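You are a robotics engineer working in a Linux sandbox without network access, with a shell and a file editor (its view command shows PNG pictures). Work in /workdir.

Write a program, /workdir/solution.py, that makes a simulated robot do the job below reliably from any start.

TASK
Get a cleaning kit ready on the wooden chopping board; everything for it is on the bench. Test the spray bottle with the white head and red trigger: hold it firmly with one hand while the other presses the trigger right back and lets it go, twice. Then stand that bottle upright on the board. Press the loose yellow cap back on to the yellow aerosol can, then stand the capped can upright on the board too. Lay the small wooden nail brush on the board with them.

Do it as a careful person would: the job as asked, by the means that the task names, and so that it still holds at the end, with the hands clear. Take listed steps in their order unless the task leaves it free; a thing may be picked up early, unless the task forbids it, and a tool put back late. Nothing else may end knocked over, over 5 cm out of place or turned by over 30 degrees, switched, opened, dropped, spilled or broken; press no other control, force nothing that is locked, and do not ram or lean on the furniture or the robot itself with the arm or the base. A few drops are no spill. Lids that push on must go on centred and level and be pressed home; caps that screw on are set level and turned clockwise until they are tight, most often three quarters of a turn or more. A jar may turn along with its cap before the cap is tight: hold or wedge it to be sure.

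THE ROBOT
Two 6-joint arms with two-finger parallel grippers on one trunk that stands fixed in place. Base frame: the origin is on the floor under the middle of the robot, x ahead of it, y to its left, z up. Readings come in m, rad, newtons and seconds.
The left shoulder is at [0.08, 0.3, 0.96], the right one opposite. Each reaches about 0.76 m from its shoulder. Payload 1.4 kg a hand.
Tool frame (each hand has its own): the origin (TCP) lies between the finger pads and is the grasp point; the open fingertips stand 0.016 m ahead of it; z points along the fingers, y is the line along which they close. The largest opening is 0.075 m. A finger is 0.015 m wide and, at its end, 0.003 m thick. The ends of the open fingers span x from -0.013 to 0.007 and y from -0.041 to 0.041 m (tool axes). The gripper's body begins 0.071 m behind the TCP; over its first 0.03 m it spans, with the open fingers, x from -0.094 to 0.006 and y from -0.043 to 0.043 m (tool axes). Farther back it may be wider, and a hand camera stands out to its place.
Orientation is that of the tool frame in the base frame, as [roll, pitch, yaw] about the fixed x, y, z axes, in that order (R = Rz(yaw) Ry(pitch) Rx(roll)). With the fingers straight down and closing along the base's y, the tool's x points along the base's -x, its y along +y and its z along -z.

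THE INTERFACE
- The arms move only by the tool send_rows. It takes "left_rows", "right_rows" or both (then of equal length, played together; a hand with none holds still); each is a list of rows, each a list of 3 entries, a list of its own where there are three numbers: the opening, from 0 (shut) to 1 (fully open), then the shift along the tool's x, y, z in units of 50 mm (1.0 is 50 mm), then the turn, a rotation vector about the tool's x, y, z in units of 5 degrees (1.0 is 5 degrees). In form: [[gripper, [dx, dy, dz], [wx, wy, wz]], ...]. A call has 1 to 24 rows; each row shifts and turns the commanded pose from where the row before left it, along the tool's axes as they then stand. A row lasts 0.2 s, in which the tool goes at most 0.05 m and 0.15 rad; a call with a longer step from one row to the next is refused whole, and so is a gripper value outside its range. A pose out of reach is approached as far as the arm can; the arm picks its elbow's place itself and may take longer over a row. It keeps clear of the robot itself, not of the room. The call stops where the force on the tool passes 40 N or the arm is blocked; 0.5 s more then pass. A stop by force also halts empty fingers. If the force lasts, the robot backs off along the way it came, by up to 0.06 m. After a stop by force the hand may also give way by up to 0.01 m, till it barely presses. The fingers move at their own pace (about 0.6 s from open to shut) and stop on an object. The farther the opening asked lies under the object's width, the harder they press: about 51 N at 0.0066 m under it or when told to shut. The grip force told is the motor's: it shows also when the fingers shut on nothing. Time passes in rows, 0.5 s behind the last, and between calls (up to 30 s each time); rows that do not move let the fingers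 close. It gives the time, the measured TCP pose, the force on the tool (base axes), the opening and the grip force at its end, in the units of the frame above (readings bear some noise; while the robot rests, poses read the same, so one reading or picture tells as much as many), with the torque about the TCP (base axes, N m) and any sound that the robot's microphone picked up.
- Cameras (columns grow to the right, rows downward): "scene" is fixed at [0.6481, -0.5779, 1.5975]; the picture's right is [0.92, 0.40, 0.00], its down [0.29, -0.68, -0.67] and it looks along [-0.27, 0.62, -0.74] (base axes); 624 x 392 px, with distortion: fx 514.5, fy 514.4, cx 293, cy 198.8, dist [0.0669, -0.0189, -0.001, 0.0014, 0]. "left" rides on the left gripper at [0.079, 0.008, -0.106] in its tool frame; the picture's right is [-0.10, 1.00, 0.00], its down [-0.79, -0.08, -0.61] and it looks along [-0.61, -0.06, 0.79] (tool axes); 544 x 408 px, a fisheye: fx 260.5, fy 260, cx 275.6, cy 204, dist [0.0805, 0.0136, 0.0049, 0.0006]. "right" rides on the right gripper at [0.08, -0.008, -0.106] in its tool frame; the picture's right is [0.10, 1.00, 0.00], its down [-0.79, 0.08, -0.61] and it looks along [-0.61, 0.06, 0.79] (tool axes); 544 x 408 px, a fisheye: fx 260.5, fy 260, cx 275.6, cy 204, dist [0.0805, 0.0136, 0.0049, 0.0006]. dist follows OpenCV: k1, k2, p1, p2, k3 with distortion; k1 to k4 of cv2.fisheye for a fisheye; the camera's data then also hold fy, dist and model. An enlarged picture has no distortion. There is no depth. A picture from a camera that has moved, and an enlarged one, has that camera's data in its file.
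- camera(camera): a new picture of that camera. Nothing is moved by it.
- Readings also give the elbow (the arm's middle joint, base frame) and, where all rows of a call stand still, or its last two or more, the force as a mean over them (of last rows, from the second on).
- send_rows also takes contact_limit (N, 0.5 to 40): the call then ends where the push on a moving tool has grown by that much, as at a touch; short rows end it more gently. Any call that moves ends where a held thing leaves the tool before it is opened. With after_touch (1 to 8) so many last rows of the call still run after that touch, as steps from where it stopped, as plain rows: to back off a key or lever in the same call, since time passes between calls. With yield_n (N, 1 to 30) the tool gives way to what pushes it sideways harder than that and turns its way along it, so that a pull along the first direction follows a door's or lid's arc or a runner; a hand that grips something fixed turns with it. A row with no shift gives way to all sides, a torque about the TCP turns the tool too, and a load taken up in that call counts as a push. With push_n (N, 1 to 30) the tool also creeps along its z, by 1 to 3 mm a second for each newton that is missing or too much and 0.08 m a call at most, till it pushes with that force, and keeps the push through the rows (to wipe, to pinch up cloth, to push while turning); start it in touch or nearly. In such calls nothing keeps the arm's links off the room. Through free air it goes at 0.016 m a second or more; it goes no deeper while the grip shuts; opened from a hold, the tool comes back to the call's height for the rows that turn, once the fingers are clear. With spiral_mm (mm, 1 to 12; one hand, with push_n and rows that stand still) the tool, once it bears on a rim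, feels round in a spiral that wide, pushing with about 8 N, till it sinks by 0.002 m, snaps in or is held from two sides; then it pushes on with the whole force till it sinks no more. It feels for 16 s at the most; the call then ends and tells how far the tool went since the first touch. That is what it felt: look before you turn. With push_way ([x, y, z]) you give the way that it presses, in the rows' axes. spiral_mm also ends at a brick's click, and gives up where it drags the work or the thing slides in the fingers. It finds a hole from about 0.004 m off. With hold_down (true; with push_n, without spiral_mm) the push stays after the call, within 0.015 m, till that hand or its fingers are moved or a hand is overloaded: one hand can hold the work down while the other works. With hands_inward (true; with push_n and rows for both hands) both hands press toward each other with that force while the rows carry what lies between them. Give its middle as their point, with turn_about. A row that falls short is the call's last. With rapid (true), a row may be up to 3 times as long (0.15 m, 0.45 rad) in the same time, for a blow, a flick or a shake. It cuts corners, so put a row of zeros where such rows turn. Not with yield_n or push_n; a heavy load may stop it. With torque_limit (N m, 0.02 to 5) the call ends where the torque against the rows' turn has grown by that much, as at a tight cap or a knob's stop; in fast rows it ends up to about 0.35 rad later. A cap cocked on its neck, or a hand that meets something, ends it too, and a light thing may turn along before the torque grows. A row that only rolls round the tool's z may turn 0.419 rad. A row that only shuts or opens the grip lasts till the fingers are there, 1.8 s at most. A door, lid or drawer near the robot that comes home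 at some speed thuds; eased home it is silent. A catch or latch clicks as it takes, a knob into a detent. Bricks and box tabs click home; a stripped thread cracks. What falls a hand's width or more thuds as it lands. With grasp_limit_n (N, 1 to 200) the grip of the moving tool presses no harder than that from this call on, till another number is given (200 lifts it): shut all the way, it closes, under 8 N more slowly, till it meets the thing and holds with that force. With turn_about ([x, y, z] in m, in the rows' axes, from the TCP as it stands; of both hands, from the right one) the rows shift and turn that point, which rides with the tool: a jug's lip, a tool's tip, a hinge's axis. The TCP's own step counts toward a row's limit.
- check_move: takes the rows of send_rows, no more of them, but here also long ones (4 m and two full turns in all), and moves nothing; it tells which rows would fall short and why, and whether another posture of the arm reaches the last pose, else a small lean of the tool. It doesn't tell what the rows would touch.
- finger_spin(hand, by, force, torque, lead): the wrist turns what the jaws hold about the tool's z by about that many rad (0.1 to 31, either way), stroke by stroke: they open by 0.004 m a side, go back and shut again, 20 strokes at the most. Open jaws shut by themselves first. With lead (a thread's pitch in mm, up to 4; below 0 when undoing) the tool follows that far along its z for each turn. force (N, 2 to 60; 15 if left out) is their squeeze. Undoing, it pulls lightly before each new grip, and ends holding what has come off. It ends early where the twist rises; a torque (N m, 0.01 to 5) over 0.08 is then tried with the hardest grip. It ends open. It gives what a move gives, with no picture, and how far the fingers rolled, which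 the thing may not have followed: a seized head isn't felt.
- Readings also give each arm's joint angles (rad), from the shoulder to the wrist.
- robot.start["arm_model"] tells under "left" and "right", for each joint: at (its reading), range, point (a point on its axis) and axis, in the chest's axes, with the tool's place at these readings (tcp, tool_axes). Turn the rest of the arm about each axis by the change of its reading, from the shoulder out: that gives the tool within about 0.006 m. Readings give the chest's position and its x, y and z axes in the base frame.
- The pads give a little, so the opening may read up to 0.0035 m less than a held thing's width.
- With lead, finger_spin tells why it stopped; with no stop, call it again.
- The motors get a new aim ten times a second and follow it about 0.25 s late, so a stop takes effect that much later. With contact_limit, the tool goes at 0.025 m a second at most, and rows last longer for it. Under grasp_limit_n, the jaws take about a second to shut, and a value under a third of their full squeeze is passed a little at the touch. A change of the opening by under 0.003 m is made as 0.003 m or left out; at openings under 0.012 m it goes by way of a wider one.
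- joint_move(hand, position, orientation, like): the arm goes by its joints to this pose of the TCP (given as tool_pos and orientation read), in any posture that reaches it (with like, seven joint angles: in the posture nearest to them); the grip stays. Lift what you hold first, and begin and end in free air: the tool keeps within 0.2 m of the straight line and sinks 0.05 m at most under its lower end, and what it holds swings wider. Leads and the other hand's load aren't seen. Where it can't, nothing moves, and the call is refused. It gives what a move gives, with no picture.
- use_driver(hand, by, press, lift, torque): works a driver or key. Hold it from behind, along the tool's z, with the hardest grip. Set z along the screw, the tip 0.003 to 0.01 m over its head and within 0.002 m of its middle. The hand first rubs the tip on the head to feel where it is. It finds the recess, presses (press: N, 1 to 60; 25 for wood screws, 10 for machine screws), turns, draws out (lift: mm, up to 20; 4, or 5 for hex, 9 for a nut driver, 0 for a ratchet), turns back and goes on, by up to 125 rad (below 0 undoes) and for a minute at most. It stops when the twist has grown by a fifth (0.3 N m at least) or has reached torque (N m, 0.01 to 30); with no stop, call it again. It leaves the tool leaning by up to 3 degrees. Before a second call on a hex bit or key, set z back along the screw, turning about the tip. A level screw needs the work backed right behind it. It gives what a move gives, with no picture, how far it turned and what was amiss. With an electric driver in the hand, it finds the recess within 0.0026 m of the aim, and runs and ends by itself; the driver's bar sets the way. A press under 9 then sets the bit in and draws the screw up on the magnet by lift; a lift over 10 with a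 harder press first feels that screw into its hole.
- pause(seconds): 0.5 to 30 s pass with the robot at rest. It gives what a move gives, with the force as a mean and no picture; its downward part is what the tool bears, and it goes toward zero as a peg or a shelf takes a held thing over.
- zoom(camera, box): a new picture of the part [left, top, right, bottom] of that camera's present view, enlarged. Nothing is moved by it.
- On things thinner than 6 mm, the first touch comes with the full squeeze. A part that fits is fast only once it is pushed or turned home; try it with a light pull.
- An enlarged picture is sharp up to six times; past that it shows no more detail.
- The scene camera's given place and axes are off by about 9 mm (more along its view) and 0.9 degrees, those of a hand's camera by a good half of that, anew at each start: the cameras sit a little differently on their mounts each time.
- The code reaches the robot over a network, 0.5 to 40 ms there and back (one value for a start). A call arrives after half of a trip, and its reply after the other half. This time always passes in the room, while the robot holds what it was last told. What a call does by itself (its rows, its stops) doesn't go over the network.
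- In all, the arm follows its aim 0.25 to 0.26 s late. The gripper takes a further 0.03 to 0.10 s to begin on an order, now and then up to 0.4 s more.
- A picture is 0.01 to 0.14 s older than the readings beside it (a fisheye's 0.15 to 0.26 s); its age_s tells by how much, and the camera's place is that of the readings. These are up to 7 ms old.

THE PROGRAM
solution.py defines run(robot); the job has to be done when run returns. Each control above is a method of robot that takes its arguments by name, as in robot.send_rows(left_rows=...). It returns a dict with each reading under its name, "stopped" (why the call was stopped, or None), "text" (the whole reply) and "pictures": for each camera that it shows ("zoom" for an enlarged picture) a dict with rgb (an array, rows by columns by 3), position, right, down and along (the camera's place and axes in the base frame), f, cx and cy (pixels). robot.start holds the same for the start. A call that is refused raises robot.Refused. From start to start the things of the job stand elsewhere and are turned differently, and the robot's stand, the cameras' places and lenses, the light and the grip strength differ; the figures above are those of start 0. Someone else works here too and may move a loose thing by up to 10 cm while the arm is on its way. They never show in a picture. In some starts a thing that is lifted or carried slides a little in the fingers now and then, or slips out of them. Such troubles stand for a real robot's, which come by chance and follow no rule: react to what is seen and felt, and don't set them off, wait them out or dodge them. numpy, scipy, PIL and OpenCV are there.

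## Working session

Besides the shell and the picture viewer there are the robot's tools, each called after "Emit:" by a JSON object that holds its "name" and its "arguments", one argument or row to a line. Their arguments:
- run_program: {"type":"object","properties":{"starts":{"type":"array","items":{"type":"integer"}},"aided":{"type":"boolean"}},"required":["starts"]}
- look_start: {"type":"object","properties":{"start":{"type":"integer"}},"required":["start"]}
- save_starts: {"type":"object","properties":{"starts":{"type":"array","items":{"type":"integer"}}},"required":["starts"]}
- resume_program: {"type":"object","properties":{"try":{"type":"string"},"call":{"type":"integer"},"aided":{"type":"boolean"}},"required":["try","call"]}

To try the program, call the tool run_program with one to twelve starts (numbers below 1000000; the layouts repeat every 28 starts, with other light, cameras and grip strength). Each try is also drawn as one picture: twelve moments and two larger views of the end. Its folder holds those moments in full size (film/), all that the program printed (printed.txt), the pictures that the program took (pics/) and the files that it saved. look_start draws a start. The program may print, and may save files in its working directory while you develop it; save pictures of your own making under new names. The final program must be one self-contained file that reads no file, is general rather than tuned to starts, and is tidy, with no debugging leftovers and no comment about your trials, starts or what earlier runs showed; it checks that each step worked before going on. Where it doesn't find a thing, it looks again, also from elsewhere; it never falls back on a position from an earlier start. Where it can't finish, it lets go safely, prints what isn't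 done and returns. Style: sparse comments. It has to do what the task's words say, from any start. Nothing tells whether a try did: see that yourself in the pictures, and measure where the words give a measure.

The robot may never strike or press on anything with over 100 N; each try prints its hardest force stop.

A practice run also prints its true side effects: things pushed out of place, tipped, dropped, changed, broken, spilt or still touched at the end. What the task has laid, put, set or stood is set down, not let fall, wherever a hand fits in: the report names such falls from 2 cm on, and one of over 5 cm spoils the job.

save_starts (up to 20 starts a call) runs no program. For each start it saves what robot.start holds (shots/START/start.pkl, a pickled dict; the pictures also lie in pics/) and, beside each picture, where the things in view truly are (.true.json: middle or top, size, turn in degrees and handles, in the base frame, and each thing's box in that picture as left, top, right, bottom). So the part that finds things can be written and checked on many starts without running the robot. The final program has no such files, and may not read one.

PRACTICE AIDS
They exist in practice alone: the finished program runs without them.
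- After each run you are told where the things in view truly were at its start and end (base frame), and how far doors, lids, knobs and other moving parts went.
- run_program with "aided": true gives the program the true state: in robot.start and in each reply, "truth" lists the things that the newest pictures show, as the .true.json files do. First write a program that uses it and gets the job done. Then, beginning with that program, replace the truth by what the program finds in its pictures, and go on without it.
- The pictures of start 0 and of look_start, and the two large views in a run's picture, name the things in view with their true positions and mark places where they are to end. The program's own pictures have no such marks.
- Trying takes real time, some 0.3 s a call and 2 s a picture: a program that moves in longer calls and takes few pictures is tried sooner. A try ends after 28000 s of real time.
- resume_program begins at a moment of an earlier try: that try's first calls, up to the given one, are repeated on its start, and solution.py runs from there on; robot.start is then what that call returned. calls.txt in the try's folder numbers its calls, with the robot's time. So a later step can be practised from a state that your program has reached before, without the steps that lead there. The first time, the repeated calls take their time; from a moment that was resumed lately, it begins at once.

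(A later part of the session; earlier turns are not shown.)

```bash
cd /workdir && cat src/e_eyes.py
```

```text
# ---------------------------------------------------------------- seeing

CELL = .005
SUPPORTED = .42

# How far a thing may lie from where it is expected: shifts in m, turns in rad.
STANDING = [.005, .005, .0015, .003, .003, .08]
IN_HAND = [.005, .005, .007, .05, .05, .06]
ROUGHLY = [.02, .02, .003, .003, .003, .4]


def level_grid(low, high, z):
    x, y = (np.arange(a, b + CELL / 2, CELL) for a, b in zip(low[:2], high[:2]))
    return np.stack(np.meshgrid(x, y, z, indexing="ij"), axis=-1)[:, :, 0]


def with_tint(colour, shades):
    weights, least, most = COLOURS[colour]
    return np.concatenate([shades, np.clip(shades @ np.float32(weights), least, most)[..., None]], axis=-1)


class Sight:
    """A view as it shows one thing: whatever else may stand before that thing is blanked out."""

    def __init__(self, view, things=(), thing=None, within=np.inf):
        self.view = view
        self.shades = np.log(cv2.GaussianBlur(np.float32(view.rgb), (0, 0), .8) + 40) - view.arm.cast
        mask = np.zeros(view.rgb.shape[:2], np.uint8)
        if thing and thing.parts[-1].colour in ("wood", "brown"):
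            mask = cv2.erode(np.uint8(self.shades[..., 0] - self.shades[..., 2] < .1), np.ones((3, 3)))
        others = [(other.pose(other.shell), np.zeros(1)) for other in things
                  if other is not thing and other.pose and not other.flat]
        around = unit(np.array(list(product((-1, 0, 1), repeat=3))))
        for centres, radii in view.solids + others:
            points = (centres[:, None] + radii[:, None, None] * around).reshape(-1, 3)
            points = points[view.pose.local(points)[:, 2] > .025]
            if len(points) and np.linalg.norm(points - view.pose.p, axis=1).min() < within:
                cv2.fillConvexPoly(mask, cv2.convexHull(np.int32(view.project(points))), 1)
        self.shades[cv2.dilate(mask, np.ones((5, 5))) > 0] = np.nan

    def sample(self, pixels):
        if not pixels.size:
            return np.zeros((*pixels.shape[:2], 3))
        return cv2.remap(self.shades, np.float32(pixels), None, cv2.INTER_LINEAR, borderValue=[np.nan] * 3)

    def layer(self, grid, colour="any"):
        return with_tint(colour, self.sample(self.view.project(grid)))

    def crossings(self, thing, pose, offsets):
        """Lines across a thing's outline: their middles and directions, and the evidence for an edge along them."""
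        points, normals, colours = thing.outline(pose, self.view.pose.p)
        pixels = self.view.project(points[:, None] + offsets[:, None] * normals[:, None])
        step = np.gradient(pixels, axis=1)
        inner, outer = (self.sample(pixels + side * (.7 * step + unit(step))) for side in (-1, 1))
        evidence = np.zeros(pixels.shape[:2])
        for colour in set(colours):
            change = with_tint(colour, inner[colours == colour]) - with_tint(colour, outer[colours == colour])
            contrast = np.linalg.norm(change[..., :3] @ (np.eye(3) - .2), axis=-1)
            evidence[colours == colour] = np.log1p(contrast / .025) + np.arcsinh(change[..., 3] / .15)
        seen = np.isfinite(evidence[:, len(offsets) // 2]) & (np.isfinite(evidence).mean(axis=1) > .6)
        evidence = evidence[seen]
        return points[seen], normals[seen], np.nan_to_num(evidence - np.nanmean(evidence, axis=1, keepdims=True))


class Fit:
    """A thing's outline drawn on to the edges in pictures, each of which may be a little shifted or blurred."""

    def __init__(self, thing, expected, sights, spread, pivot=None):
        self.pose, moved = expected, np.zeros(6)
        pivot = expected(thing.middle) if pivot is None else pivot
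        for reach in (.02, .012, .007, .005):
            offsets = np.linspace(-reach, reach, 41)
            by_pose, by_sight, spreads, evidence = [], [], [spread], []
            for sight in sights:
                points, normals, along = sight.crossings(thing, self.pose, offsets)
                by_pose.append(np.c_[normals, np.cross(points - pivot, normals)])
                by_sight.append(np.c_[normals, np.ones(len(points))])
                spreads.append(.0003 + np.linalg.norm(pivot - sight.view.pose.p) * np.array([.004, .004, .004, .001]))
                evidence.append(along)
            J, evidence = np.c_[np.vstack(by_pose), block_diag(*by_sight)], np.vstack(evidence)
            prior, odds, change = np.concatenate(spreads) ** -2., np.exp(1.5 * evidence), np.zeros(J.shape[1])
            for blur in np.geomspace(.3, .12, 8) * reach:
                apart = offsets - (J @ change)[:, None]
                pull = odds * np.exp(-.5 * (apart / blur) ** 2) * reach / blur / 50
                weight = .15 / blur ** 2 * J.T / (pull.sum(axis=1) + 1 + .3 * odds.mean(axis=1))
                covariance = np.linalg.inv(.7 * weight * pull.sum(axis=1) @ J + np.diag(prior))
                change += covariance @ (weight @ (pull * apart).sum(axis=1)
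                                        - prior * (change + np.pad(moved, (0, len(change) - 6))))
            moved += change[:6]
            self.pose = Pose(pivot + moved[:3], turn(moved[3:])) @ Pose(-pivot) @ expected
        self.lines = len(evidence)
        self.support = np.tanh((evidence * (np.abs(apart) < .001)).sum(axis=1) / 3).sum() / (self.lines + 15)
        self.doubt = np.sqrt(np.linalg.eigvalsh(covariance[:3, :3])[-1])


def slopes(sights, grid, colour="any"):
    """How shades and tint change along a level grid's two axes, as far as the pictures agree on it."""
    layers = np.stack(np.gradient([sight.layer(grid, colour) for sight in sights], .5, axis=(1, 2)), axis=-1)
    return np.nansum(np.clip(layers, -.3, .3), axis=0) / (np.isfinite(layers).sum(axis=0) + .3)


def colour_scores(thing, sights, ground, yaws):
    """High where all pictures show a thing's colours inside its level sections, but not around them."""
    window = level_grid([-.085] * 2, [.085] * 2, 0)
    scores = np.zeros((len(yaws), *ground.shape[:2]))
    levels = [(part, z) for part in thing.parts if part.colour in TELLING
              for z in np.arange(part.z[0] + .006, part.z[-1], .03)]
    for part, z in levels:
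        layers = np.ma.masked_invalid([sight.layer(ground + z * Z, part.colour)[..., 3] for sight in sights])
        layers -= np.ma.median(layers, axis=(1, 2), keepdims=True)
        layer = np.clip(layers.mean(axis=0) - layers.std(axis=0), 0, .4).filled(0)
        for score, yaw in zip(scores, yaws):
            x, y, _ = np.moveaxis(upright([0, 0, 0], yaw).local(window), -1, 0)
            gap = part.level_distance(x, y, z)
            inner, outer = gap < 0, np.abs(gap - .02) < .015
            score += cv2.filter2D(layer, -1, inner / inner.sum() - 1.3 * outer / outer.sum())
    return scores


def rim_scores(thing, sights, ground, yaws):
    """High where edges run all round the top of a flat thing."""
    window = level_grid([-.165] * 2, [.165] * 2, 0)
    scores = np.zeros((len(yaws), *ground.shape[:2]))
    size = thing.shell.max(axis=0)
    slope = slopes(sights, ground + size * Z, thing.parts[0].top)[..., 3, :]
    for (score, yaw), axis, side in product(zip(scores, yaws), (0, 1), (1, -1)):
        pose = upright([0, 0, 0], yaw)
        local = side * pose.local(window)
        beside = np.abs(local[..., 1 - axis]) < size[1 - axis]
        narrow, broad = (beside * np.exp(-((local - size)[..., axis] / width) ** 2) for width in (.005, .02))
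        votes = np.tanh(-side * slope @ pose.R[:2, axis] / .12)
        score += np.tanh(cv2.filter2D(votes, -1, narrow / narrow.sum() - broad / broad.sum()) / .25)
    return scores


def front_edge(ground, slope):
    """The line beyond which the bench's lit top begins, as a pose with its x pointing on to it."""
    votes, choices = np.tanh(slope[..., 1, 0] / .05).ravel(), []
    for yaw in np.arange(-19, 19, .5):
        profile = np.bincount(np.int32(upright([0, 0, 0], yaw).local(ground)[..., 0].ravel() / CELL), votes)
        profile = gaussian_filter(profile, 1) - gaussian_filter(profile, 6)
        choices.append((profile.max(), yaw, (profile.argmax() + .5) * CELL))
    _, yaw, depth = max(choices)
    return upright([0, 0, 0], yaw) @ Pose(depth * X)


class Eyes:
    """Keeps the room's things where the hands' cameras show them."""

    def __init__(self, body, room):
        self.body, self.room = body, room
        self.ground = self.edge = self.clutter = None

    def survey(self):
        room, views = self.room, self.body.survey()
        x, _, z = self.body.landmarks.cloud.T
        room.bench = z[(np.exp(-((z[:, None] - z) / .004) ** 2) @ (x < 1.1)).argmax()]
        self.ground = level_grid([.25, -.7], [.95, .7], room.bench)
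        for arm in self.body.arms:
            shades = np.array([Sight(view).layer(self.ground[40:100]) for view in views if view.arm is arm])
            arm.cast += np.nanmedian(shades[..., :3] - shades[..., 1:2], axis=(0, 1, 2)) - BENCH_HUE
        self.edge = front_edge(self.ground, slopes([Sight(view) for view in views], self.ground))
        found = [thing for thing in room.things if self.search(thing, views)]
        room.bench = np.median([room.bench] + [thing.pose.p[2] for thing in found])
        slope = slopes([Sight(view, room.things) for view in views], self.ground)
        self.clutter = gaussian_filter(np.clip(np.abs(slope).max(axis=(2, 3)) / .04 - 1, 0, 1), 5)

    def bare_spots(self):
        """Places well within the bench's edge, and how much shows around each besides bare wood."""
        depth = self.edge.local(self.ground[::2, ::2])[..., 0]
        within = (depth > .05) & (depth < .25)
        return self.room.resting(self.ground[::2, ::2][within]), self.clutter[::2, ::2][within]

    def sights(self, thing, views):
        return [Sight(view, self.room.things, thing,
                      np.linalg.norm(thing.pose(thing.middle) - view.pose.p) if thing.pose else np.inf) for view in views]

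    def accept(self, thing, fit):
        arm = self.room.holder(thing)
        thing.pose, thing.doubt = fit.pose, fit.doubt
        if arm:
            arm.grasp = arm.pose.inverse() @ thing.pose
        else:
            thing.pose = upright(fit.pose(thing.middle) - thing.middle, fit.pose.yaw)

    def search(self, thing, views, radius=np.inf, needed=SUPPORTED):
        """Looks for a thing on the bench and the board, all over or round its last place."""
        ground = self.ground if thing.flat else self.room.resting(self.ground)
        reach = np.min([np.linalg.norm(ground - arm.base.p, axis=-1) for arm in self.body.arms], axis=0)
        allowed = (self.edge.local(ground)[..., 0] > 0) & (reach < .75)
        if thing.pose:
            allowed &= np.linalg.norm((ground - thing.pose.p)[..., :2], axis=-1) < radius
        sights, yaws = self.sights(thing, views), np.arange(0, thing.period or 1, 4 if thing.flat else 15)
        scores = (rim_scores if thing.flat else colour_scores)(thing, sights[-16:], ground, yaws) * allowed
        peaks = np.argwhere((scores == maximum_filter(scores, 7, mode="wrap")) & (scores > max(.6 * scores.max(), .1)))
        choices = []
        for i, j, k in peaks[np.argsort(-scores[tuple(peaks.T)])[:5]]:
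            fit = Fit(thing, upright(ground[j, k], yaws[i]), sights, ROUGHLY)
            if fit.support > needed and fit.lines > 50:
                choices.append((scores[i, j, k] * fit.support ** 2, fit))
        if choices:
            self.accept(thing, max(choices, key=lambda choice: choice[0])[1])
        return bool(choices)

    def track(self, thing, views):
        arm, sights = self.room.holder(thing), self.sights(thing, views)
        if not arm:
            return Fit(thing, thing.pose, sights, STANDING)
        fits = [Fit(thing, thing.pose @ Pose(-slide * Z), sights, IN_HAND, arm.pose.p)
                for slide in np.arange(0, .6 * thing.middle[2], .018)]
        return max(fits, key=lambda fit: fit.support + .03 * (fit is fits[0]))

    def observe(self, *things, arms=None):
        """Measures these things closely, and notices if another has left its place."""
        views = [self.body.look(arm) for arm in arms or self.body.arms]
        close = [self.body.enlarge(view, np.vstack([t.pose(t.shell) for t in things])) for view in views if things]
        for thing in things:
            fit, thing.doubt = self.track(thing, close), np.inf
            if fit.support > SUPPORTED:
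                self.accept(thing, fit)
            elif not self.room.holder(thing):
                self.search(thing, views, .14)
        for thing in self.room.things:
            if thing.pose and thing not in things and not self.room.holder(thing):
                fit = self.track(thing, views)
                if fit.lines > 50 and fit.support < .28:
                    self.search(thing, views, .14, .55)
        return views
```

```bash
cd /workdir && head -c 29000 src/f_job.py
```

```text
# ---------------------------------------------------------------- the job

STAND_OFF = .075
HOVER = .025
BOTTLE_HOLD = Pose([-.01, 0, .102], pointing(0, 11))
PINCH = Pose([.0075, 0, .191], pointing(-104, -20)).back(.008)  # one finger before the trigger, one behind the collar
LOOKOUTS = [(.33, .28, .27), (.3, .14, .33), (.42, .42, .33), (.3, .36, .2)]


def facing(arm, hold, spot, skew=0.0):
    """The upright pose on a spot at which a hand with this hold points away from its shoulder."""
    return upright(spot, bearing(spot - arm.base.p) + skew + 90 - bearing(hold.R[:, 1]))


def risk(gap):
    return np.exp(-np.asarray(gap) / .01)


class Job:
    """Each step starts from the room as it is, so it can be taken up again after a setback."""

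    def __init__(self, robot):
        self.body = Body(robot)
        self.left, self.right = self.body.arms
        self.can, self.bottle, self.cap, self.brush, self.board = things = make_things()
        self.room = Room(self.body.arms, list(things))
        self.eyes = Eyes(self.body, self.room)
        self.sprays = self.setbacks = 0

    def steps(self):
        return [("find the things", self.find_things),
                ("test the spray bottle", self.test_bottle),
                ("stand the bottle on the board", lambda: self.put_on_board(self.bottle, self.can, self.brush)),
                ("press the cap on to the can", self.cap_can),
                ("stand the can on the board", lambda: self.put_on_board(self.can, self.brush)),
                ("lay the nail brush on the board", lambda: self.put_on_board(self.brush)),
                ("check the kit with the hands clear", self.check_kit)]

    def persist(self, step, tries=8):
        for self.setbacks in range(tries):
            try:
                if self.setbacks:
                    self.recover()
                return step()
            except Unfinished as setback:
                if self.setbacks == tries - 1:
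                    raise
                print(f"Trying again: {setback}.")

    def recover(self):
        for arm in self.body.arms:
            if arm.near and not arm.held:
                self.let_go(arm)
        self.look_for_missing()

    def give_up(self):
        for arm in self.body.arms:
            with suppress(Unfinished):
                if arm.held:
                    self.put_back(arm)
                elif arm.near:
                    self.let_go(arm)

    # ------------------------------------------------------------ looking

    def find_things(self):
        if not self.body.landmarks:
            self.eyes.survey()
        self.look_for_missing()

    def watch(self, arm, thing, lookout=0):
        """Draws an idle hand back to where its camera sees a thing below the fingers."""
        point = thing.pose(thing.middle) if thing.pose else np.array([.55, 0, self.room.bench])
        place = LOOKOUTS[lookout] * np.array([1, arm.side, 1]) + self.room.bench * Z
        down = np.degrees(np.arctan2((place - point)[2], np.hypot(*(place - point)[:2]) + .13))
        self.go(arm, Pose(place, pointing(np.clip(bearing(point - place), -65, 65), down + 16)), watchful=False)

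    def look_for_missing(self):
        for thing in self.room.things:
            views, idle = [], [arm for arm in self.body.arms if not arm.held]
            for lookout in range(len(LOOKOUTS)):
                if thing.doubt < .004:
                    break
                for arm in idle:
                    with suppress(Unfinished):
                        self.watch(arm, thing, lookout)
                views += self.eyes.observe(thing) if thing.pose else self.eyes.observe()
                if thing.doubt > .004 and not self.room.holder(thing):
                    self.eyes.search(thing, views, np.inf if lookout > 1 else .14)
            if thing.doubt == np.inf:
                raise Unfinished(f"the {thing.name} can't be found")

    def confirm(self, *things, within=.012, needed=True, arms=None):
        """Looks, and breaks the step off if one of these isn't seen or if anything has moved."""
        before = [(thing, thing.pose) for thing in self.room.things]
        self.eyes.observe(*things, arms=arms)
        for thing, pose in before:
            distance, angle = (pose @ Pose(thing.middle)).gap(thing.pose @ Pose(thing.middle))
            if distance > within or angle > (.2 if thing.period else np.inf):
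                raise Unfinished(f"the {thing.name} has moved")
            if needed and thing in things and thing.doubt > .004:
                raise Unfinished(f"the {thing.name} isn't seen well")

    # ------------------------------------------------------------ moving about

    def go(self, arm, goal, watchful=True):
        path = self.room.route(arm, goal)
        if path is None:
            raise Unfinished(f"the {arm.name} arm finds no free way")
        gone = np.cumsum(np.linalg.norm(np.diff(chain(arm.base, path)[0][-1], axis=0), axis=1))
        legs = int(gone[-1] / .16 * watchful) + 1
        stops = [0, *np.searchsorted(gone, gone[-1] * np.arange(1, legs) / legs) + 1, len(path)]
        for first, last in zip(stops, stops[1:]):
            if first:
                self.confirm(*filter(None, [arm.held]), needed=False)
            stopped = self.body.follow({arm: path[first:last + 1]}, .1 if arm.held else .16, rest=1)
            self.body.relax(arm)
            if stopped or arm.pose.gap(arm.forward(path[:last + 1][-1]))[0] > .03:
                raise Unfinished(f"the {arm.name} arm didn't get where it was sent")

    def other(self, arm):
        return self.left if arm is self.right else self.right

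    # ------------------------------------------------------------ taking and putting

    def holds(self, thing, arm):
        """Poses of the tool on a thing, each with a penalty."""
        place, outward = thing.pose.p, bearing(thing.pose.p - arm.base.p)
        if thing is self.bottle:
            return [(thing.pose @ upright([0, 0, 0], skew) @ BOTTLE_HOLD, abs(skew) / 50) for skew in range(-24, 25, 8)]
        if thing is self.brush:
            return [(thing.pose @ Pose(.027 * Z, turn(X * np.radians(lean)) @ pointing(end + skew, dip)),
                     abs(skew) / 60 + abs(lean) / 40 + abs(dip - 62) / 200) for end, skew, lean, dip in
                    product((0, 180), range(-30, 31, 10), range(-20, 21, 10), (85, 72, 62, 54, 47))]
        height, dips = (.027, (56, 50, 64, 45)) if thing is self.cap else (.135, (22, 32, 12))
        return [(Pose(place + height * Z, pointing(outward + skew, dip)).back(-.003), abs(skew) / 300 + rank / 20)
                for skew in range(-60, 61, 15) for rank, dip in enumerate(dips)]

    def best_hold(self, thing):
        """A hold that is free to come at, and with which the thing can be brought where it goes."""
        destination = self.can.pose.p + .26 * Z if thing is self.cap else self.board.pose.p + .05 * Z
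        choices = []
        for arm in self.body.arms if thing in (self.can, self.brush) else [self.right]:
            for tool, penalty in self.holds(thing, arm):
                path = np.array([arm.posture(tool.back(d)) for d in np.linspace(0, STAND_OFF, 5)])
                slack = min(arm.slack(path).min(), arm.slack(arm.posture(tool.moved(.05 * Z))))
                if slack < .03:
                    continue
                gap = self.room.clearances(arm, path, FULL_OPENING, (thing, self.other(arm)))[1:].min()
                if gap > .002:
                    hold = thing.pose.inverse() @ tool
                    penalty += .5 * (arm.slack(arm.posture(facing(arm, hold, destination) @ hold)) < .1)
                    penalty += ((arm is self.left) != (thing is self.brush)) + risk(gap) + risk(slack / 10)
                    choices.append((penalty + .1 * self.setbacks * self.room.random.random(), arm, hold))
        if not choices:
            raise Unfinished(f"no hand can get at the {thing.name}")
        return min(choices, key=lambda choice: choice[0])[1:]

    def take(self, thing):
        body, arm = self.body, self.room.holder(thing)
        if arm and np.linalg.norm(arm.grasp.inverse().p - arm.gripped_at) > thing.leeway:
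            self.put_back(arm)
        if self.room.holder(thing):
            return arm
        arm, hold = self.best_hold(thing)
        self.watch(self.other(arm), thing)
        self.go(arm, (thing.pose @ hold).back(STAND_OFF))
        self.confirm(thing)
        arm.near, tool = thing, thing.pose @ hold
        body.straight(arm, tool.back(.045), tool)
        body.settle(arm, tool, .003)
        self.confirm(thing, within=.007, arms=[arm])
        body.grip(arm, 0, thing.squeeze)
        if abs(arm.width - thing.width) > .007:
            raise Unfinished(f"the fingers missed the {thing.name}")
        arm.hold(thing)
        body.bear(arm, thing.weight)
        body.straight(arm, tool.moved(HOVER * Z), rest=1)
        self.confirm(thing, within=.007)
        body.weigh(arm)
        return arm

    def set_down(self, arm, place):
        thing = arm.held
        self.go(arm, arm.bringing(place.moved(HOVER * Z)))
        self.confirm(thing, within=.02, needed=False)
        self.lower(arm, place)
        self.confirm(thing, within=.02)

    def put_back(self, arm):
        pose = arm.held.pose
        self.lower(arm, upright(self.room.resting(pose(arm.held.middle)), pose.yaw))

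    def lower(self, arm, place):
        height = np.clip((arm.held.pose.p - place.p)[2], 0, .012)
        self.body.straight(arm, arm.bringing(place.moved(height * Z)), arm.bringing(place), speed=.03)
        self.body.bear(arm, -1.5)
        self.let_go(arm)

    def let_go(self, arm):
        """Takes the strain off, opens, and draws the fingers away from the thing they are at."""
        thing, arm.held = arm.near, None
        self.body.bear(arm, 0)
        self.body.grip(arm, thing.opening)
        self.body.straight(arm, arm.pose.back(STAND_OFF).moved(.005 * Z))
        if arm.opening < 1:
            self.body.grip(arm, FULL_OPENING)
        arm.near = None
        if not self.room.holder(thing):
            foot = self.can.pose(CAP_SEAT * Z) if thing is self.cap and self.cap_offset() < .02 else None
            thing.pose = upright(self.room.resting(thing.pose(thing.middle)) if foot is None else foot, thing.pose.yaw)
            thing.doubt = np.inf

    def placing_costs(self, thing, arm, hold, options, ignore):
        """For places on the board (x, y and the hand's skew): the thing's poses, their costs, and the room taken."""
        poses = [facing(arm, hold, self.room.resting(self.board.pose([x, y, 0])), skew) for x, y, skew in options]
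        postures = np.array([[arm.posture(step) for step in (tool, tool.back(STAND_OFF), tool.moved(HOVER * Z))]
                             for pose in poses for tool in [pose @ hold]])
        cost = risk(np.maximum(arm.slack(postures).min(axis=1) - .05, -.1) / 4)
        cost += risk([2 * self.rim_gap(thing, pose) - .016 for pose in poses])
        centres, radii = arm.balls(postures, thing.opening, loaded=False)
        centres = np.concatenate([centres.reshape(len(poses), -1, 3), [pose(thing.shell) for pose in poses]], axis=1)
        radii = np.pad(np.tile(radii, 3), (0, len(thing.shell)))
        for standing in self.room.things:
            if standing not in (*ignore, self.board):
                cost += risk((standing.distance(centres) - radii).min(axis=1))
        return poses, cost + (options[:, 2] / 200) ** 2, centres, radii

    def board_place(self, arm, later):
        """A place for the held thing that leaves room for later ones and the hands that bring them."""
        jobs = [(arm.held, arm, arm.grasp.inverse())] + [(thing, *self.best_hold(thing)) for thing in later]
        best = np.zeros((len(jobs), 3))
        for spread, count in ((1, 100), (.4, 50), (.15, 40)):
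            options = best[:, None] + spread * self.room.random.uniform(-1, 1, (len(jobs), count, 3)) * [.095, .055, 45]
            options[:, 0] = best
            total, laid = 0, []
            for axis, (thing, hand, hold) in enumerate(jobs):
                poses, cost, centres, radii = self.placing_costs(thing, hand, hold, options[axis], [arm.held, *later])
                total = np.expand_dims(total, axis) + cost
                for earlier_axis, (earlier, places) in enumerate(laid):
                    gaps = [(earlier.distance(centres, place) - radii).min(axis=1) for place in places]
                    total = total + np.expand_dims(risk(gaps), [i for i in range(axis) if i != earlier_axis])
                laid.append((thing, poses))
            choice = np.unravel_index(total.argmin(), total.shape)
            best = options[range(len(jobs)), choice]
        return laid[0][1][choice[0]]

    def rim_gap(self, thing, pose):
        """How far inside the board's edge the foot of a thing stays."""
        foot = self.board.pose.local(pose(thing.parts[0].rings[0]))
        return (self.board.shell.max(axis=0) - np.abs(foot))[:, :2].min()

    def on_board(self, thing):
        return not self.room.holder(thing) and self.rim_gap(thing, thing.pose) > .005

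    def put_on_board(self, thing, *later):
        if not self.on_board(thing):
            arm = self.take(thing)
            self.watch(self.other(arm), self.board)
            self.confirm(self.board)
            self.set_down(arm, self.board_place(arm, later))
        if not self.on_board(thing):
            raise Unfinished(f"the {thing.name} stands too near the board's edge")

    # ------------------------------------------------------------ the spray bottle

    def testing_place(self):
        """Where both hands reach the bottle with ease, close above the board."""
        tools = [(self.right, BOTTLE_HOLD), (self.left, PINCH), (self.left, PINCH.back(STAND_OFF))]

        def merit(place):
            slack = min(arm.slack(arm.posture(place @ tool)) for arm, tool in tools)
            return min(slack, .25) + min(self.rim_gap(self.bottle, place), .03)

        return max((upright([x, y, self.room.bench + BOARD_TOP + HOVER], yaw) for x, y, yaw in
                    product(np.arange(.44, .66, .03), np.arange(-.1, .2, .03), range(30, 81, 10))), key=merit)

    def make_way(self):
        """Stands the can aside, out of the bottle's way and where it can be capped."""
        arm, can = self.right, self.can
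        hold = self.bottle.pose @ BOTTLE_HOLD
        stops = [arm.posture(tool) for tool in (hold.back(.1), hold, self.testing_place() @ BOTTLE_HOLD)]
        swept = np.vstack([between(a, b, .1) for a, b in zip(stops, stops[1:])]
                          + [arm.posture(min(self.holds(self.cap, arm), key=lambda hold: hold[1])[0])])
        centres, radii = arm.balls(swept, FULL_OPENING, loaded=False)

        def cost(spot):
            place, reach = upright(spot), np.hypot(*(spot - arm.base.p)[:2])
            gaps = [(can.distance(centres, place) - radii).min(), .49 - reach, reach - .33]
            gaps += [thing.distance(place(can.shell)).min() - .01 for thing in self.room.things if thing is not can]
            return risk(gaps).sum() + np.linalg.norm(spot - can.pose.p)

        if self.room.holder(can) or cost(can.pose.p) > .3:
            spots, clutter = self.eyes.bare_spots()
            spot = spots[np.argmin([cost(spot) for spot in spots] + clutter)]
            arm = self.take(can)
            self.set_down(arm, facing(arm, arm.grasp.inverse(), spot))

    def test_bottle(self):
        body, bottle, presser = self.body, self.bottle, self.left
        if not self.room.holder(bottle):
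            self.make_way()
        holder, place = self.take(bottle), self.testing_place()
        if bottle.pose.gap(place)[0] > .015:
            self.go(holder, holder.bringing(place))
            self.confirm(bottle)
        self.go(presser, (bottle.pose @ PINCH).back(STAND_OFF))
        self.confirm(bottle, arms=[presser])
        presser.near, tool = bottle, bottle.pose @ PINCH
        body.straight(presser, tool.back(.03))
        body.settle(presser, tool.back(.03), .002)
        body.straight(presser, tool, speed=.03)
        body.settle(presser, tool, .003)
        while self.sprays < 2:
            body.heard = ""
            body.grip(presser, 0)
            if not (.045 < presser.width < .059 and "click" in body.heard):
                raise Unfinished("the trigger didn't go right back")
            body.grip(presser, FULL_OPENING)
            self.sprays += 1
        self.let_go(presser)

    # ------------------------------------------------------------ the cap

    def cap_offset(self):
        return np.linalg.norm(self.cap.pose.p - self.can.pose(CAP_SEAT * Z))

    def cap_can(self):
        self.body.heard = ""
        if self.room.holder(self.cap) or self.cap_offset() > .008:
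            self.seat_cap()
        if "snap" not in self.body.heard:
            self.press_home(self.right)
        if "snap" not in self.body.heard:
            raise Unfinished("the cap didn't snap on")
        self.room.things.remove(self.cap)
        self.can.build(CAPPED_CAN)

    def seat_cap(self):
        body, can, cap = self.body, self.can, self.cap
        arm = self.take(cap)

        def over_can(height):
            return arm.bringing(facing(arm, arm.grasp.inverse(), can.pose(height * Z)))

        self.watch(self.other(arm), can)
        self.go(arm, over_can(.252))
        self.confirm(can, cap, within=.008)
        body.straight(arm, over_can(.228), speed=.03)
        body.settle(arm, over_can(.228), .0015)
        self.confirm(can, cap, within=.008)
        body.straight(arm, over_can(CAP_SEAT), speed=.02)
        body.bear(arm, -4)
        self.let_go(arm)
        self.eyes.observe(can, cap)

    def press_home(self, arm):
        if self.cap.doubt > .004 or self.cap_offset() > .008:
            raise Unfinished("the cap doesn't sit on the can")
        body, top = self.body, self.cap.pose(.04 * Z)
        for dip in range(70, 20, -3):
            tool = Pose(top, pointing(bearing(top - arm.base.p), dip)) @ Pose(-FINGERTIP)
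            if arm.slack(arm.posture(tool.moved(.02 * Z))) > .15:
                break
        body.grip(arm, 0)
        self.go(arm, tool.moved(.02 * Z))
        body.straight(arm, tool.moved(.006 * Z), speed=.03)
        body.settle(arm, tool.moved(.006 * Z), .003)
        body.straight(arm, tool.moved(-.004 * Z), speed=.02)
        body.bear(arm, -2)
        touch, q = arm.pose.p, arm.q
        for force in range(5, 39, 3):
            stopped = body.bear(arm, -force, q, rows=2)
            if stopped or "snap" in body.heard or np.hypot(*(arm.pose.p - touch)[:2]) > .008:
                break
        body.bear(arm, 0, q, rows=6)
        body.straight(arm, tool.moved(.02 * Z), tool.moved(.02 * Z).back(.04))
        body.grip(arm, FULL_OPENING)

    def check_kit(self):
        kit = self.bottle, self.can, self.brush
        for thing in kit:
            self.put_on_board(thing)
        for arm in self.body.arms:
            self.watch(arm, self.board)
        self.confirm(self.board)


def run(robot):
    job = Job(robot)
    steps = job.steps()
    for done, (_, step) in enumerate(steps):
        try:
            job.persist(step)
        except (Unfinished, robot.Refused) as reason:
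            job.give_up()
            print(f"Stopped because {reason}. Not done: {'; '.join(name for name, _ in steps[done:])}.")
            return
    print("The cleaning kit is ready on the board.")
```

```bash
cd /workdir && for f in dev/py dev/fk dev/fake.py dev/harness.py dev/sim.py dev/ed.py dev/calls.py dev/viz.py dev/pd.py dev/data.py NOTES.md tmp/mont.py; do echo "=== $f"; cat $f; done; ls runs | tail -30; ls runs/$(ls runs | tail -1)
```

```text
=== dev/py
#!/bin/bash
cd /workdir; rm -f tmp/m0.png; cat src/*.py > dev/main.py.$$; cmp -s dev/main.py.$$ dev/main.py || mv dev/main.py.$$ dev/main.py; rm -f dev/main.py.$$; PYTHONPATH=/workdir/dev:/workdir/tmp:$PYTHONPATH exec python "$@"
=== dev/fk
#!/bin/bash
cd /workdir; dev/py -c "import main"; export OMP_NUM_THREADS=1 OPENBLAS_NUM_THREADS=1; dev/py dev/fake.py $1 'range(14,28)' > tmp/o0 2>&1 & dev/py dev/fake.py $1 'range(14)'; wait; cat tmp/o0
=== dev/fake.py
# kinematic dry run of the job on the saved layouts
from sim import *
import main,io,contextlib,traceback
class Fake:
    def __init__(s,k):
        s.start=pickle.load(open(f'/workdir/shots/{k}/start.pkl','rb')); s.truth=truth(k); s.n=0; s.rows=0; s.looks=0
class FB(Body):
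    def send(s,aims,rest=0,**o):
        for a,ps in aims.items():
            s.robot.rows+=len(ps)+rest+2.5
            if ps: a.command=ps[-1]
            q=a.aimed
            if a.load>=0:
                for i in range(15): q=a.aimed-a.lean(q)
                a.reading=a.aim_for(q)
            near=a.held or min(s.J.room.things[:-1],key=lambda t:t.distance(a.pose.p[None])[0])
            a.width=.075*a.opening if a.opening else near.width
            if a.held:
                a.check_hold(); s.top[a.held.name]=max([s.top.get(a.held.name,0)]+[round((a.forward(posture(a.given_base,p)-a.lean(a.q))@a.grasp).p[2]-s.J.room.bench,2) for p in ps if len(ps)>6])
        s.heard+='click'+('snap' if a.load<-10 else '')
class FE(Eyes):
    def survey(s):
        for t,n in zip(s.room.things,NAMES): t.pose=tpose(s.body.robot.truth[n]); t.doubt=0
        b=s.room.things[1].pose; s.room.bench=b.p[2]; s.edge=b@Pose(-.158*X); s.ground=level_grid([.25,-.7],[.95,.7],b.p[2]); L=b.local(s.ground)
        s.clutter=gaussian_filter(1.*((L[...,1]<-.28)&(abs(L[...,0]+.015)<.012)),5); s.body.landmarks=1; s.b=b
        if MOVE:
            rng=np.random.default_rng(s.body.robot.k+100*MOVE); t=s.room.things[MOVE%5]
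            for _ in range(200):
                a=rng.uniform(0,7); p=t.pose.moved(rng.uniform(.05,.1)*np.array([np.cos(a),np.sin(a),0]),Z*rng.normal(0,.2))
                if s.edge.local(p(t.shell) if not t.flat else p.p-[.07,0,0])[...,0].min()>0.005 and min(min(o.distance(p(t.shell)).min(),t.distance(o.pose(o.shell),p).min()) for o in s.room.things if o is not t)>.015 and b.local(p(t.shell))[:,0].max()<.13: t.pose=p; break
    def observe(s,*ts,arms=None):
        s.body.robot.looks+=1
        for t in ts: t.doubt=0
main.Eyes=FE; main.Body=FB
MOVE=int(sys.argv[1])
for k in eval(sys.argv[2]):
    r=Fake(k); r.k=k; J=Job(r); J.body.J=J; J.body.top={}; t=time.time(); o=io.StringIO(); res='ok'; park=None
    try:
        with contextlib.redirect_stdout(o):
            for name,step in J.steps():
                J.persist(step)
                if 'test' in name: park=J.eyes.b.local(J.can.pose.p)[:2]
    except Unfinished as e: res=f'FAIL {name}: {e} '+str([(f.name,f.lineno) for f in traceback.extract_tb(e.__traceback__)[2:-1]])
    print(k,res,[l[14:] for l in o.getvalue().split('\n') if l][:2],park,[int(1e3*J.rim_gap(t,t.pose)) for t in(J.bottle,J.can,J.brush)],[float(v) for v in J.body.top.values()],round(r.rows*.2),'s',r.looks,round(time.time()-t))
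=== dev/harness.py
import sys,pickle,time,io,traceback,contextlib,numpy as np
np.set_printoptions(precision=4,suppress=True,linewidth=200)
class Rec:
    def __init__(s,robot,n=0): s.r=robot; s.n=n; s.start=robot.start; s.Refused=robot.Refused; s.truth={}; s.log=[]; s.note(robot.start); s.t=0
    def note(s,r):
        for t in r.get('truth',[]): s.truth[t['name']]=t
    def __getattr__(s,n):
        if n.startswith('__'): raise AttributeError(n)
        def f(**k):
            s.n+=1; r=getattr(s.r,n)(**k); s.note(r); s.t=r.get('t',s.t)
            s.log.append((s.n,n,k,{a:b for a,b in r.items() if a!='pictures'}))
            if n not in('camera','zoom'):
                extra=[l for l in r['text'].split('\n') if not l.startswith(('t:','left_','right_','chest')) and 'allow a turn' not in l]
                if extra: print('   !!',s.n,extra)
            return r
        return f
def save(obj,name):
    b=getattr(obj,'body',obj) if not isinstance(obj,dict) else obj['body']
    r=b.robot; b.robot=None
    try: pickle.dump(obj,open(name,'wb'))
    finally: b.robot=r
def wrap(fn):
    def run(robot):
        r=Rec(robot); t=time.time()
        with open('out.txt','w',buffering=1) as f, contextlib.redirect_stdout(f):
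            try: fn(r)
            except Exception: traceback.print_exc(file=f); print('EXC',file=sys.__stdout__)
            print('real',round(time.time()-t))
        pickle.dump(r.log,open('log.pkl','wb'))
        print(open('out.txt').read()[-150:])
    return run
=== dev/sim.py
# offline planning helpers with true layouts
import sys,json,glob,pickle,time; sys.path[:0]=['/workdir/dev','/workdir/tmp']
from main import *
np.set_printoptions(precision=3,suppress=True,linewidth=200)
NAMES=('wood polish can','citrus spray bottle','can cap','nail brush','wooden board')
def tpose(t): return upright([*t['centre'][:2],t['foot_top_z'][0]],t['yaw'])
def truth(s):
    T={}
    for f in glob.glob(f'/workdir/shots/{s}/pics/*.true.json'):
        d=json.load(open(f))
        for t in (d if isinstance(d,list) else d.get('things',d)): T[t['name']]=t
    return T
def world(s):
    st=pickle.load(open(f'/workdir/shots/{s}/start.pkl','rb')); T=truth(s)
    arms=[Arm(n,st) for n in('left','right')]; things=make_things()
    for t,n in zip(things,NAMES): t.pose=tpose(T[n])
    return Room(arms,things,things[0].pose.p[2])
=== dev/ed.py
def sub(f,*pairs):
    f='/workdir/'+f; s=open(f).read()
    for a,b in pairs:
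        if isinstance(a,tuple):
            i=s.index(a[0]); j=s.index(a[1],i) if a[1] else len(s); s=s[:i]+b+s[j:]
        else:
            assert a in s,(f,a); s=s.replace(a,b)
    open(f,'w').write(s)
=== dev/calls.py
import sys,pickle,numpy as np
log=pickle.load(open(sys.argv[1]+'/log.pkl','rb')); a,b=int(sys.argv[2]),int(sys.argv[3]); h=sys.argv[4]; name=sys.argv[5:]; last={}
for n,k,args,r in log:
    if a<=n<=b:
        if k=='send_rows' and h+'_rows' in args: print(n,r['t'],len(args[h+'_rows']),np.round(r[h+'_tool_pos'],4).tolist(),'w',r[h+'_gripper_width'],r[h+'_grip_force'],np.round(r[h+'_contact_force'],1).tolist(),(r['stopped'] or '')[:30],*[l for l in r['text'].split('\n') if 'heard' in l])
        for t in r.get('truth',[]):
            if any(t['name'].endswith(x) for x in name) and last.get(t['name'])!=t['centre']: last[t['name']]=t['centre']; print('   ',n,t['name'][-6:],t['centre'],t.get('yaw'),t.get('tilt'),t.get('foot_top_z'))
=== dev/viz.py
import sys,pickle; sys.path[:0]=['/workdir/dev','/workdir/tmp']
from main import *
from mont import mont
np.set_printoptions(precision=4,suppress=True,linewidth=200)
def rect(v,o,ax,ay,xr,yr,s=5,grid=10):
    xs=np.arange(xr[0],xr[1],1/s);ys=np.arange(yr[1],yr[0],-1/s)
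    P=o+(xs[None,:,None]*ax+ys[:,None,None]*ay)/1e3; uv=np.float32(v.project(P))
    im=cv2.remap(v.rgb[:,:,::-1],uv[...,0],uv[...,1],cv2.INTER_CUBIC); g=im.copy()
    if not grid: return im
    for x in range(-400,400,grid):
        if xr[0]<=x<xr[1]: u=int((x-xr[0])*s); cv2.line(g,(u,0),(u,9999),(0,255,0),1)
        if yr[0]<x<=yr[1]: u=int((yr[1]-x)*s); cv2.line(g,(0,u),(9999,u),(0,255,0),1)
    im=cv2.addWeighted(im,.7,g,.3,0)
    for x in range(-400,400,grid):
        if xr[0]<=x<xr[1]: cv2.putText(im,str(x),(int((x-xr[0])*s)+1,10),0,.35,(255,255,0))
        if yr[0]<x<=yr[1]: cv2.putText(im,str(x),(0,int((yr[1]-x)*s)-1),0,.35,(255,255,0))
    return im
def hcat(ims,out):
    h=max(i.shape[0] for i in ims); cv2.imwrite(out,np.hstack([np.pad(i,((0,h-i.shape[0]),(0,4),(0,0))) for i in ims]))
def foot(t): return np.array([*t['centre'][:2],t['foot_top_z'][0]])
=== dev/pd.py
import sys,pickle,glob,time; sys.path[:0]=['/workdir/dev','/workdir/tmp']
import main
from main import *
from mont import mont
from sim import NAMES,tpose
RUNS=sorted(int(f.split('/')[-1][:-4]) for f in glob.glob('/workdir/data/*.pkl'))
def load(k):
    D=pickle.load(open(f'/workdir/data/{k}.pkl','rb')); arms=[]
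    for d in D['arms']:
        a=Arm.__new__(Arm); a.__dict__={k:(Pose(*v) if isinstance(v,tuple) else v) for k,v in d.items()}; a.held=a.grasp=None; a.play=np.zeros(6); arms.append(a)
    def V(d):
        v=View.__new__(View); v.__dict__=dict(d); v.rgb=cv2.imdecode(d['png'],1); v.arm=arms[d['arm']=='right']; v.pose=Pose(*d['pose']); v.given=Pose(*d['given']); v.readings=[(a,Pose(*r),w) for a,(r,w) in zip(arms,d['readings'])]
        v.solids=[g for a,r,w in v.readings for g in a.solids(a.posture(v.pose@a.mount.inverse()) if a is v.arm else posture(a.given_base,r)+a.offsets,w)]; return v
    for r in D['rec']:
        r['views']=[V(v) for v in r['views']]; r['zooms']=[V(v) for v in r['zooms']]; r['before']=[p and Pose(*p) for p in r['before']]
    G=level_grid((.45,-.5),(.8,.5),tpose(D['rec'][0]['T']['wooden board']).p[2])[::2,::2]
    for a in arms:
        a.cast=0; S=np.vstack([cv2.remap(np.log(np.float32(v.rgb)+40),np.float32(v.project(G)),None,0).reshape(-1,3) for v in D['rec'][0]['views'] if v.arm is a]); S=S[S[:,0]>4.8]
        a.cast=np.float32(np.median(S-S[:,1:2],0)-[.13,0,-.19])
    L=Landmarks.__new__(Landmarks); L.__dict__=D['land']
    return D['rec'],arms,L
def draw(s,thing,pose,size=400,border=25,col=(0,255,0),more=()):
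    v=s.view; px=v.project(pose(thing.shell)); lo=np.clip(px.min(0)-border,0,v.size-20); hi=np.clip(px.max(0)+border,20,v.size); c=(lo+hi)/2; k=size/(hi-lo).max()
    im=v.rgb[...,::-1].copy(); m=np.isnan(s.shades[...,0]); im[m]=im[m]*.6+[100,0,40]
    A=np.array([[-k,0,size/2+k*c[0]],[0,-k,size/2+k*c[1]]]); im=cv2.warpAffine(im,A,(size,size),flags=cv2.INTER_CUBIC)
    for P,cl in [*[(m,(0,0,255)) for m in more],(pose,col)]:
        for p in v.project(thing.outline(P,v.pose.p)[0]): cv2.circle(im,tuple(int(x*16) for x in np.clip(A@[*p,1],-99,999)),14,cl,-1,cv2.LINE_AA,4)
    return im
def setup(r):
    th=make_things()
    for t,n in zip(th,NAMES): t.pose=tpose(r['T'][n])
    if r.get('capped'): th[1].build(CAPPED_CAN); th[2].pose=None
    return th
np.set_printoptions(precision=1,suppress=True,linewidth=200)
=== dev/data.py
# converts recorded runs to plain data
import sys,pickle,glob,os; sys.path[:0]=['/workdir/dev','/workdir/tmp']
import main,stub
from main import *
def P(p): return None if p is None else (p.p,p.R)
for d in sorted(glob.glob('/workdir/runs/012_*')):
    J=pickle.load(open(d+'/data.pkl','rb')); out=[]
    def V(v): return dict(png=v.png,arm=v.arm.name,pose=P(v.pose),given=P(v.given),f=v.f,centre=v.centre,fisheye=v.fisheye,dist=v.dist,size=v.size,play=v.play,readings=[(P(r),w) for a,r,w in v.readings])
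    for r in J.eyes.rec:
        r=dict(r); r['views']=[V(v) for v in r['views']]; r['zooms']=[V(v) for v in r.get('zooms',[])]; r['before']=[P(p) for p in r.get('before',[])]; out.append(r)
    arms=[{k:(P(v) if isinstance(v,Pose) else v) for k,v in a.__dict__.items() if k not in('held','grasp')} for a in J.body.arms]
    L=J.body.landmarks
    os.makedirs('/workdir/data',exist_ok=True)
    pickle.dump(dict(rec=out,arms=arms,land=L.__dict__),open('/workdir/data/'+d.split('start')[1]+'.pkl','wb'))
    print(d,len(out),[r['tag'] for r in out][-1],len(L.cloud))
=== NOTES.md
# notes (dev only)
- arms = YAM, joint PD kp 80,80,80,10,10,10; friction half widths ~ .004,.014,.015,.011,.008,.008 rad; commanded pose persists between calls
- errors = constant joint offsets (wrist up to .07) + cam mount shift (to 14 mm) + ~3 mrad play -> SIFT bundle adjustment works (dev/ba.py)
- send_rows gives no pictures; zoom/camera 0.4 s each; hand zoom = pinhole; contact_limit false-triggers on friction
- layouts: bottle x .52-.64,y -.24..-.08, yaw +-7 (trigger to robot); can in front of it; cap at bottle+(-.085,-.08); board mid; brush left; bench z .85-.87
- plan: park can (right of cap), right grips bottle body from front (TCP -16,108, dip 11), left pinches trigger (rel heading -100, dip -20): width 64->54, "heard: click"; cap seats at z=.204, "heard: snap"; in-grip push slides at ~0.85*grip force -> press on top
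=== tmp/mont.py
import sys,cv2,numpy as np
def mont(ims,cols,out,labels=None,scale=1):
    h=max(i.shape[0] for i in ims); w=max(i.shape[1] for i in ims)
    rows=(len(ims)+cols-1)//cols
    M=np.zeros((rows*h,cols*w,3),np.uint8)
    for k,i in enumerate(ims):
        i=i.copy()
        if labels: cv2.putText(i,str(labels[k]),(5,20),0,0.6,(0,255,0),2)
        M[k//cols*h:k//cols*h+i.shape[0],k%cols*w:k%cols*w+i.shape[1]]=i
    if scale!=1: M=cv2.resize(M,None,fx=scale,fy=scale,interpolation=cv2.INTER_AREA if scale<1 else cv2.INTER_CUBIC)
    cv2.imwrite(out,M)
if __name__=='__main__':
    out=sys.argv[1]; cols=int(sys.argv[2]); sc=float(sys.argv[3]); fs=sys.argv[4:]
    mont([cv2.imread(f) for f in fs],cols,out,['/'.join(f.split('/')[-3::2]) for f in fs],sc)
002_start1
004_start10
005_start10
006_start3
006_start4
007_start4
008_start4
009_start4
010_start4
011_start4
012_start28
012_start29
012_start30
012_start31
012_start33
012_start34
012_start35
012_start36
012_start37
012_start38
012_start40
012_start42
013_start30
014_start29
015_start35
calls.txt
film
film.png
log.pkl
out.txt
printed.txt
solution.py
```

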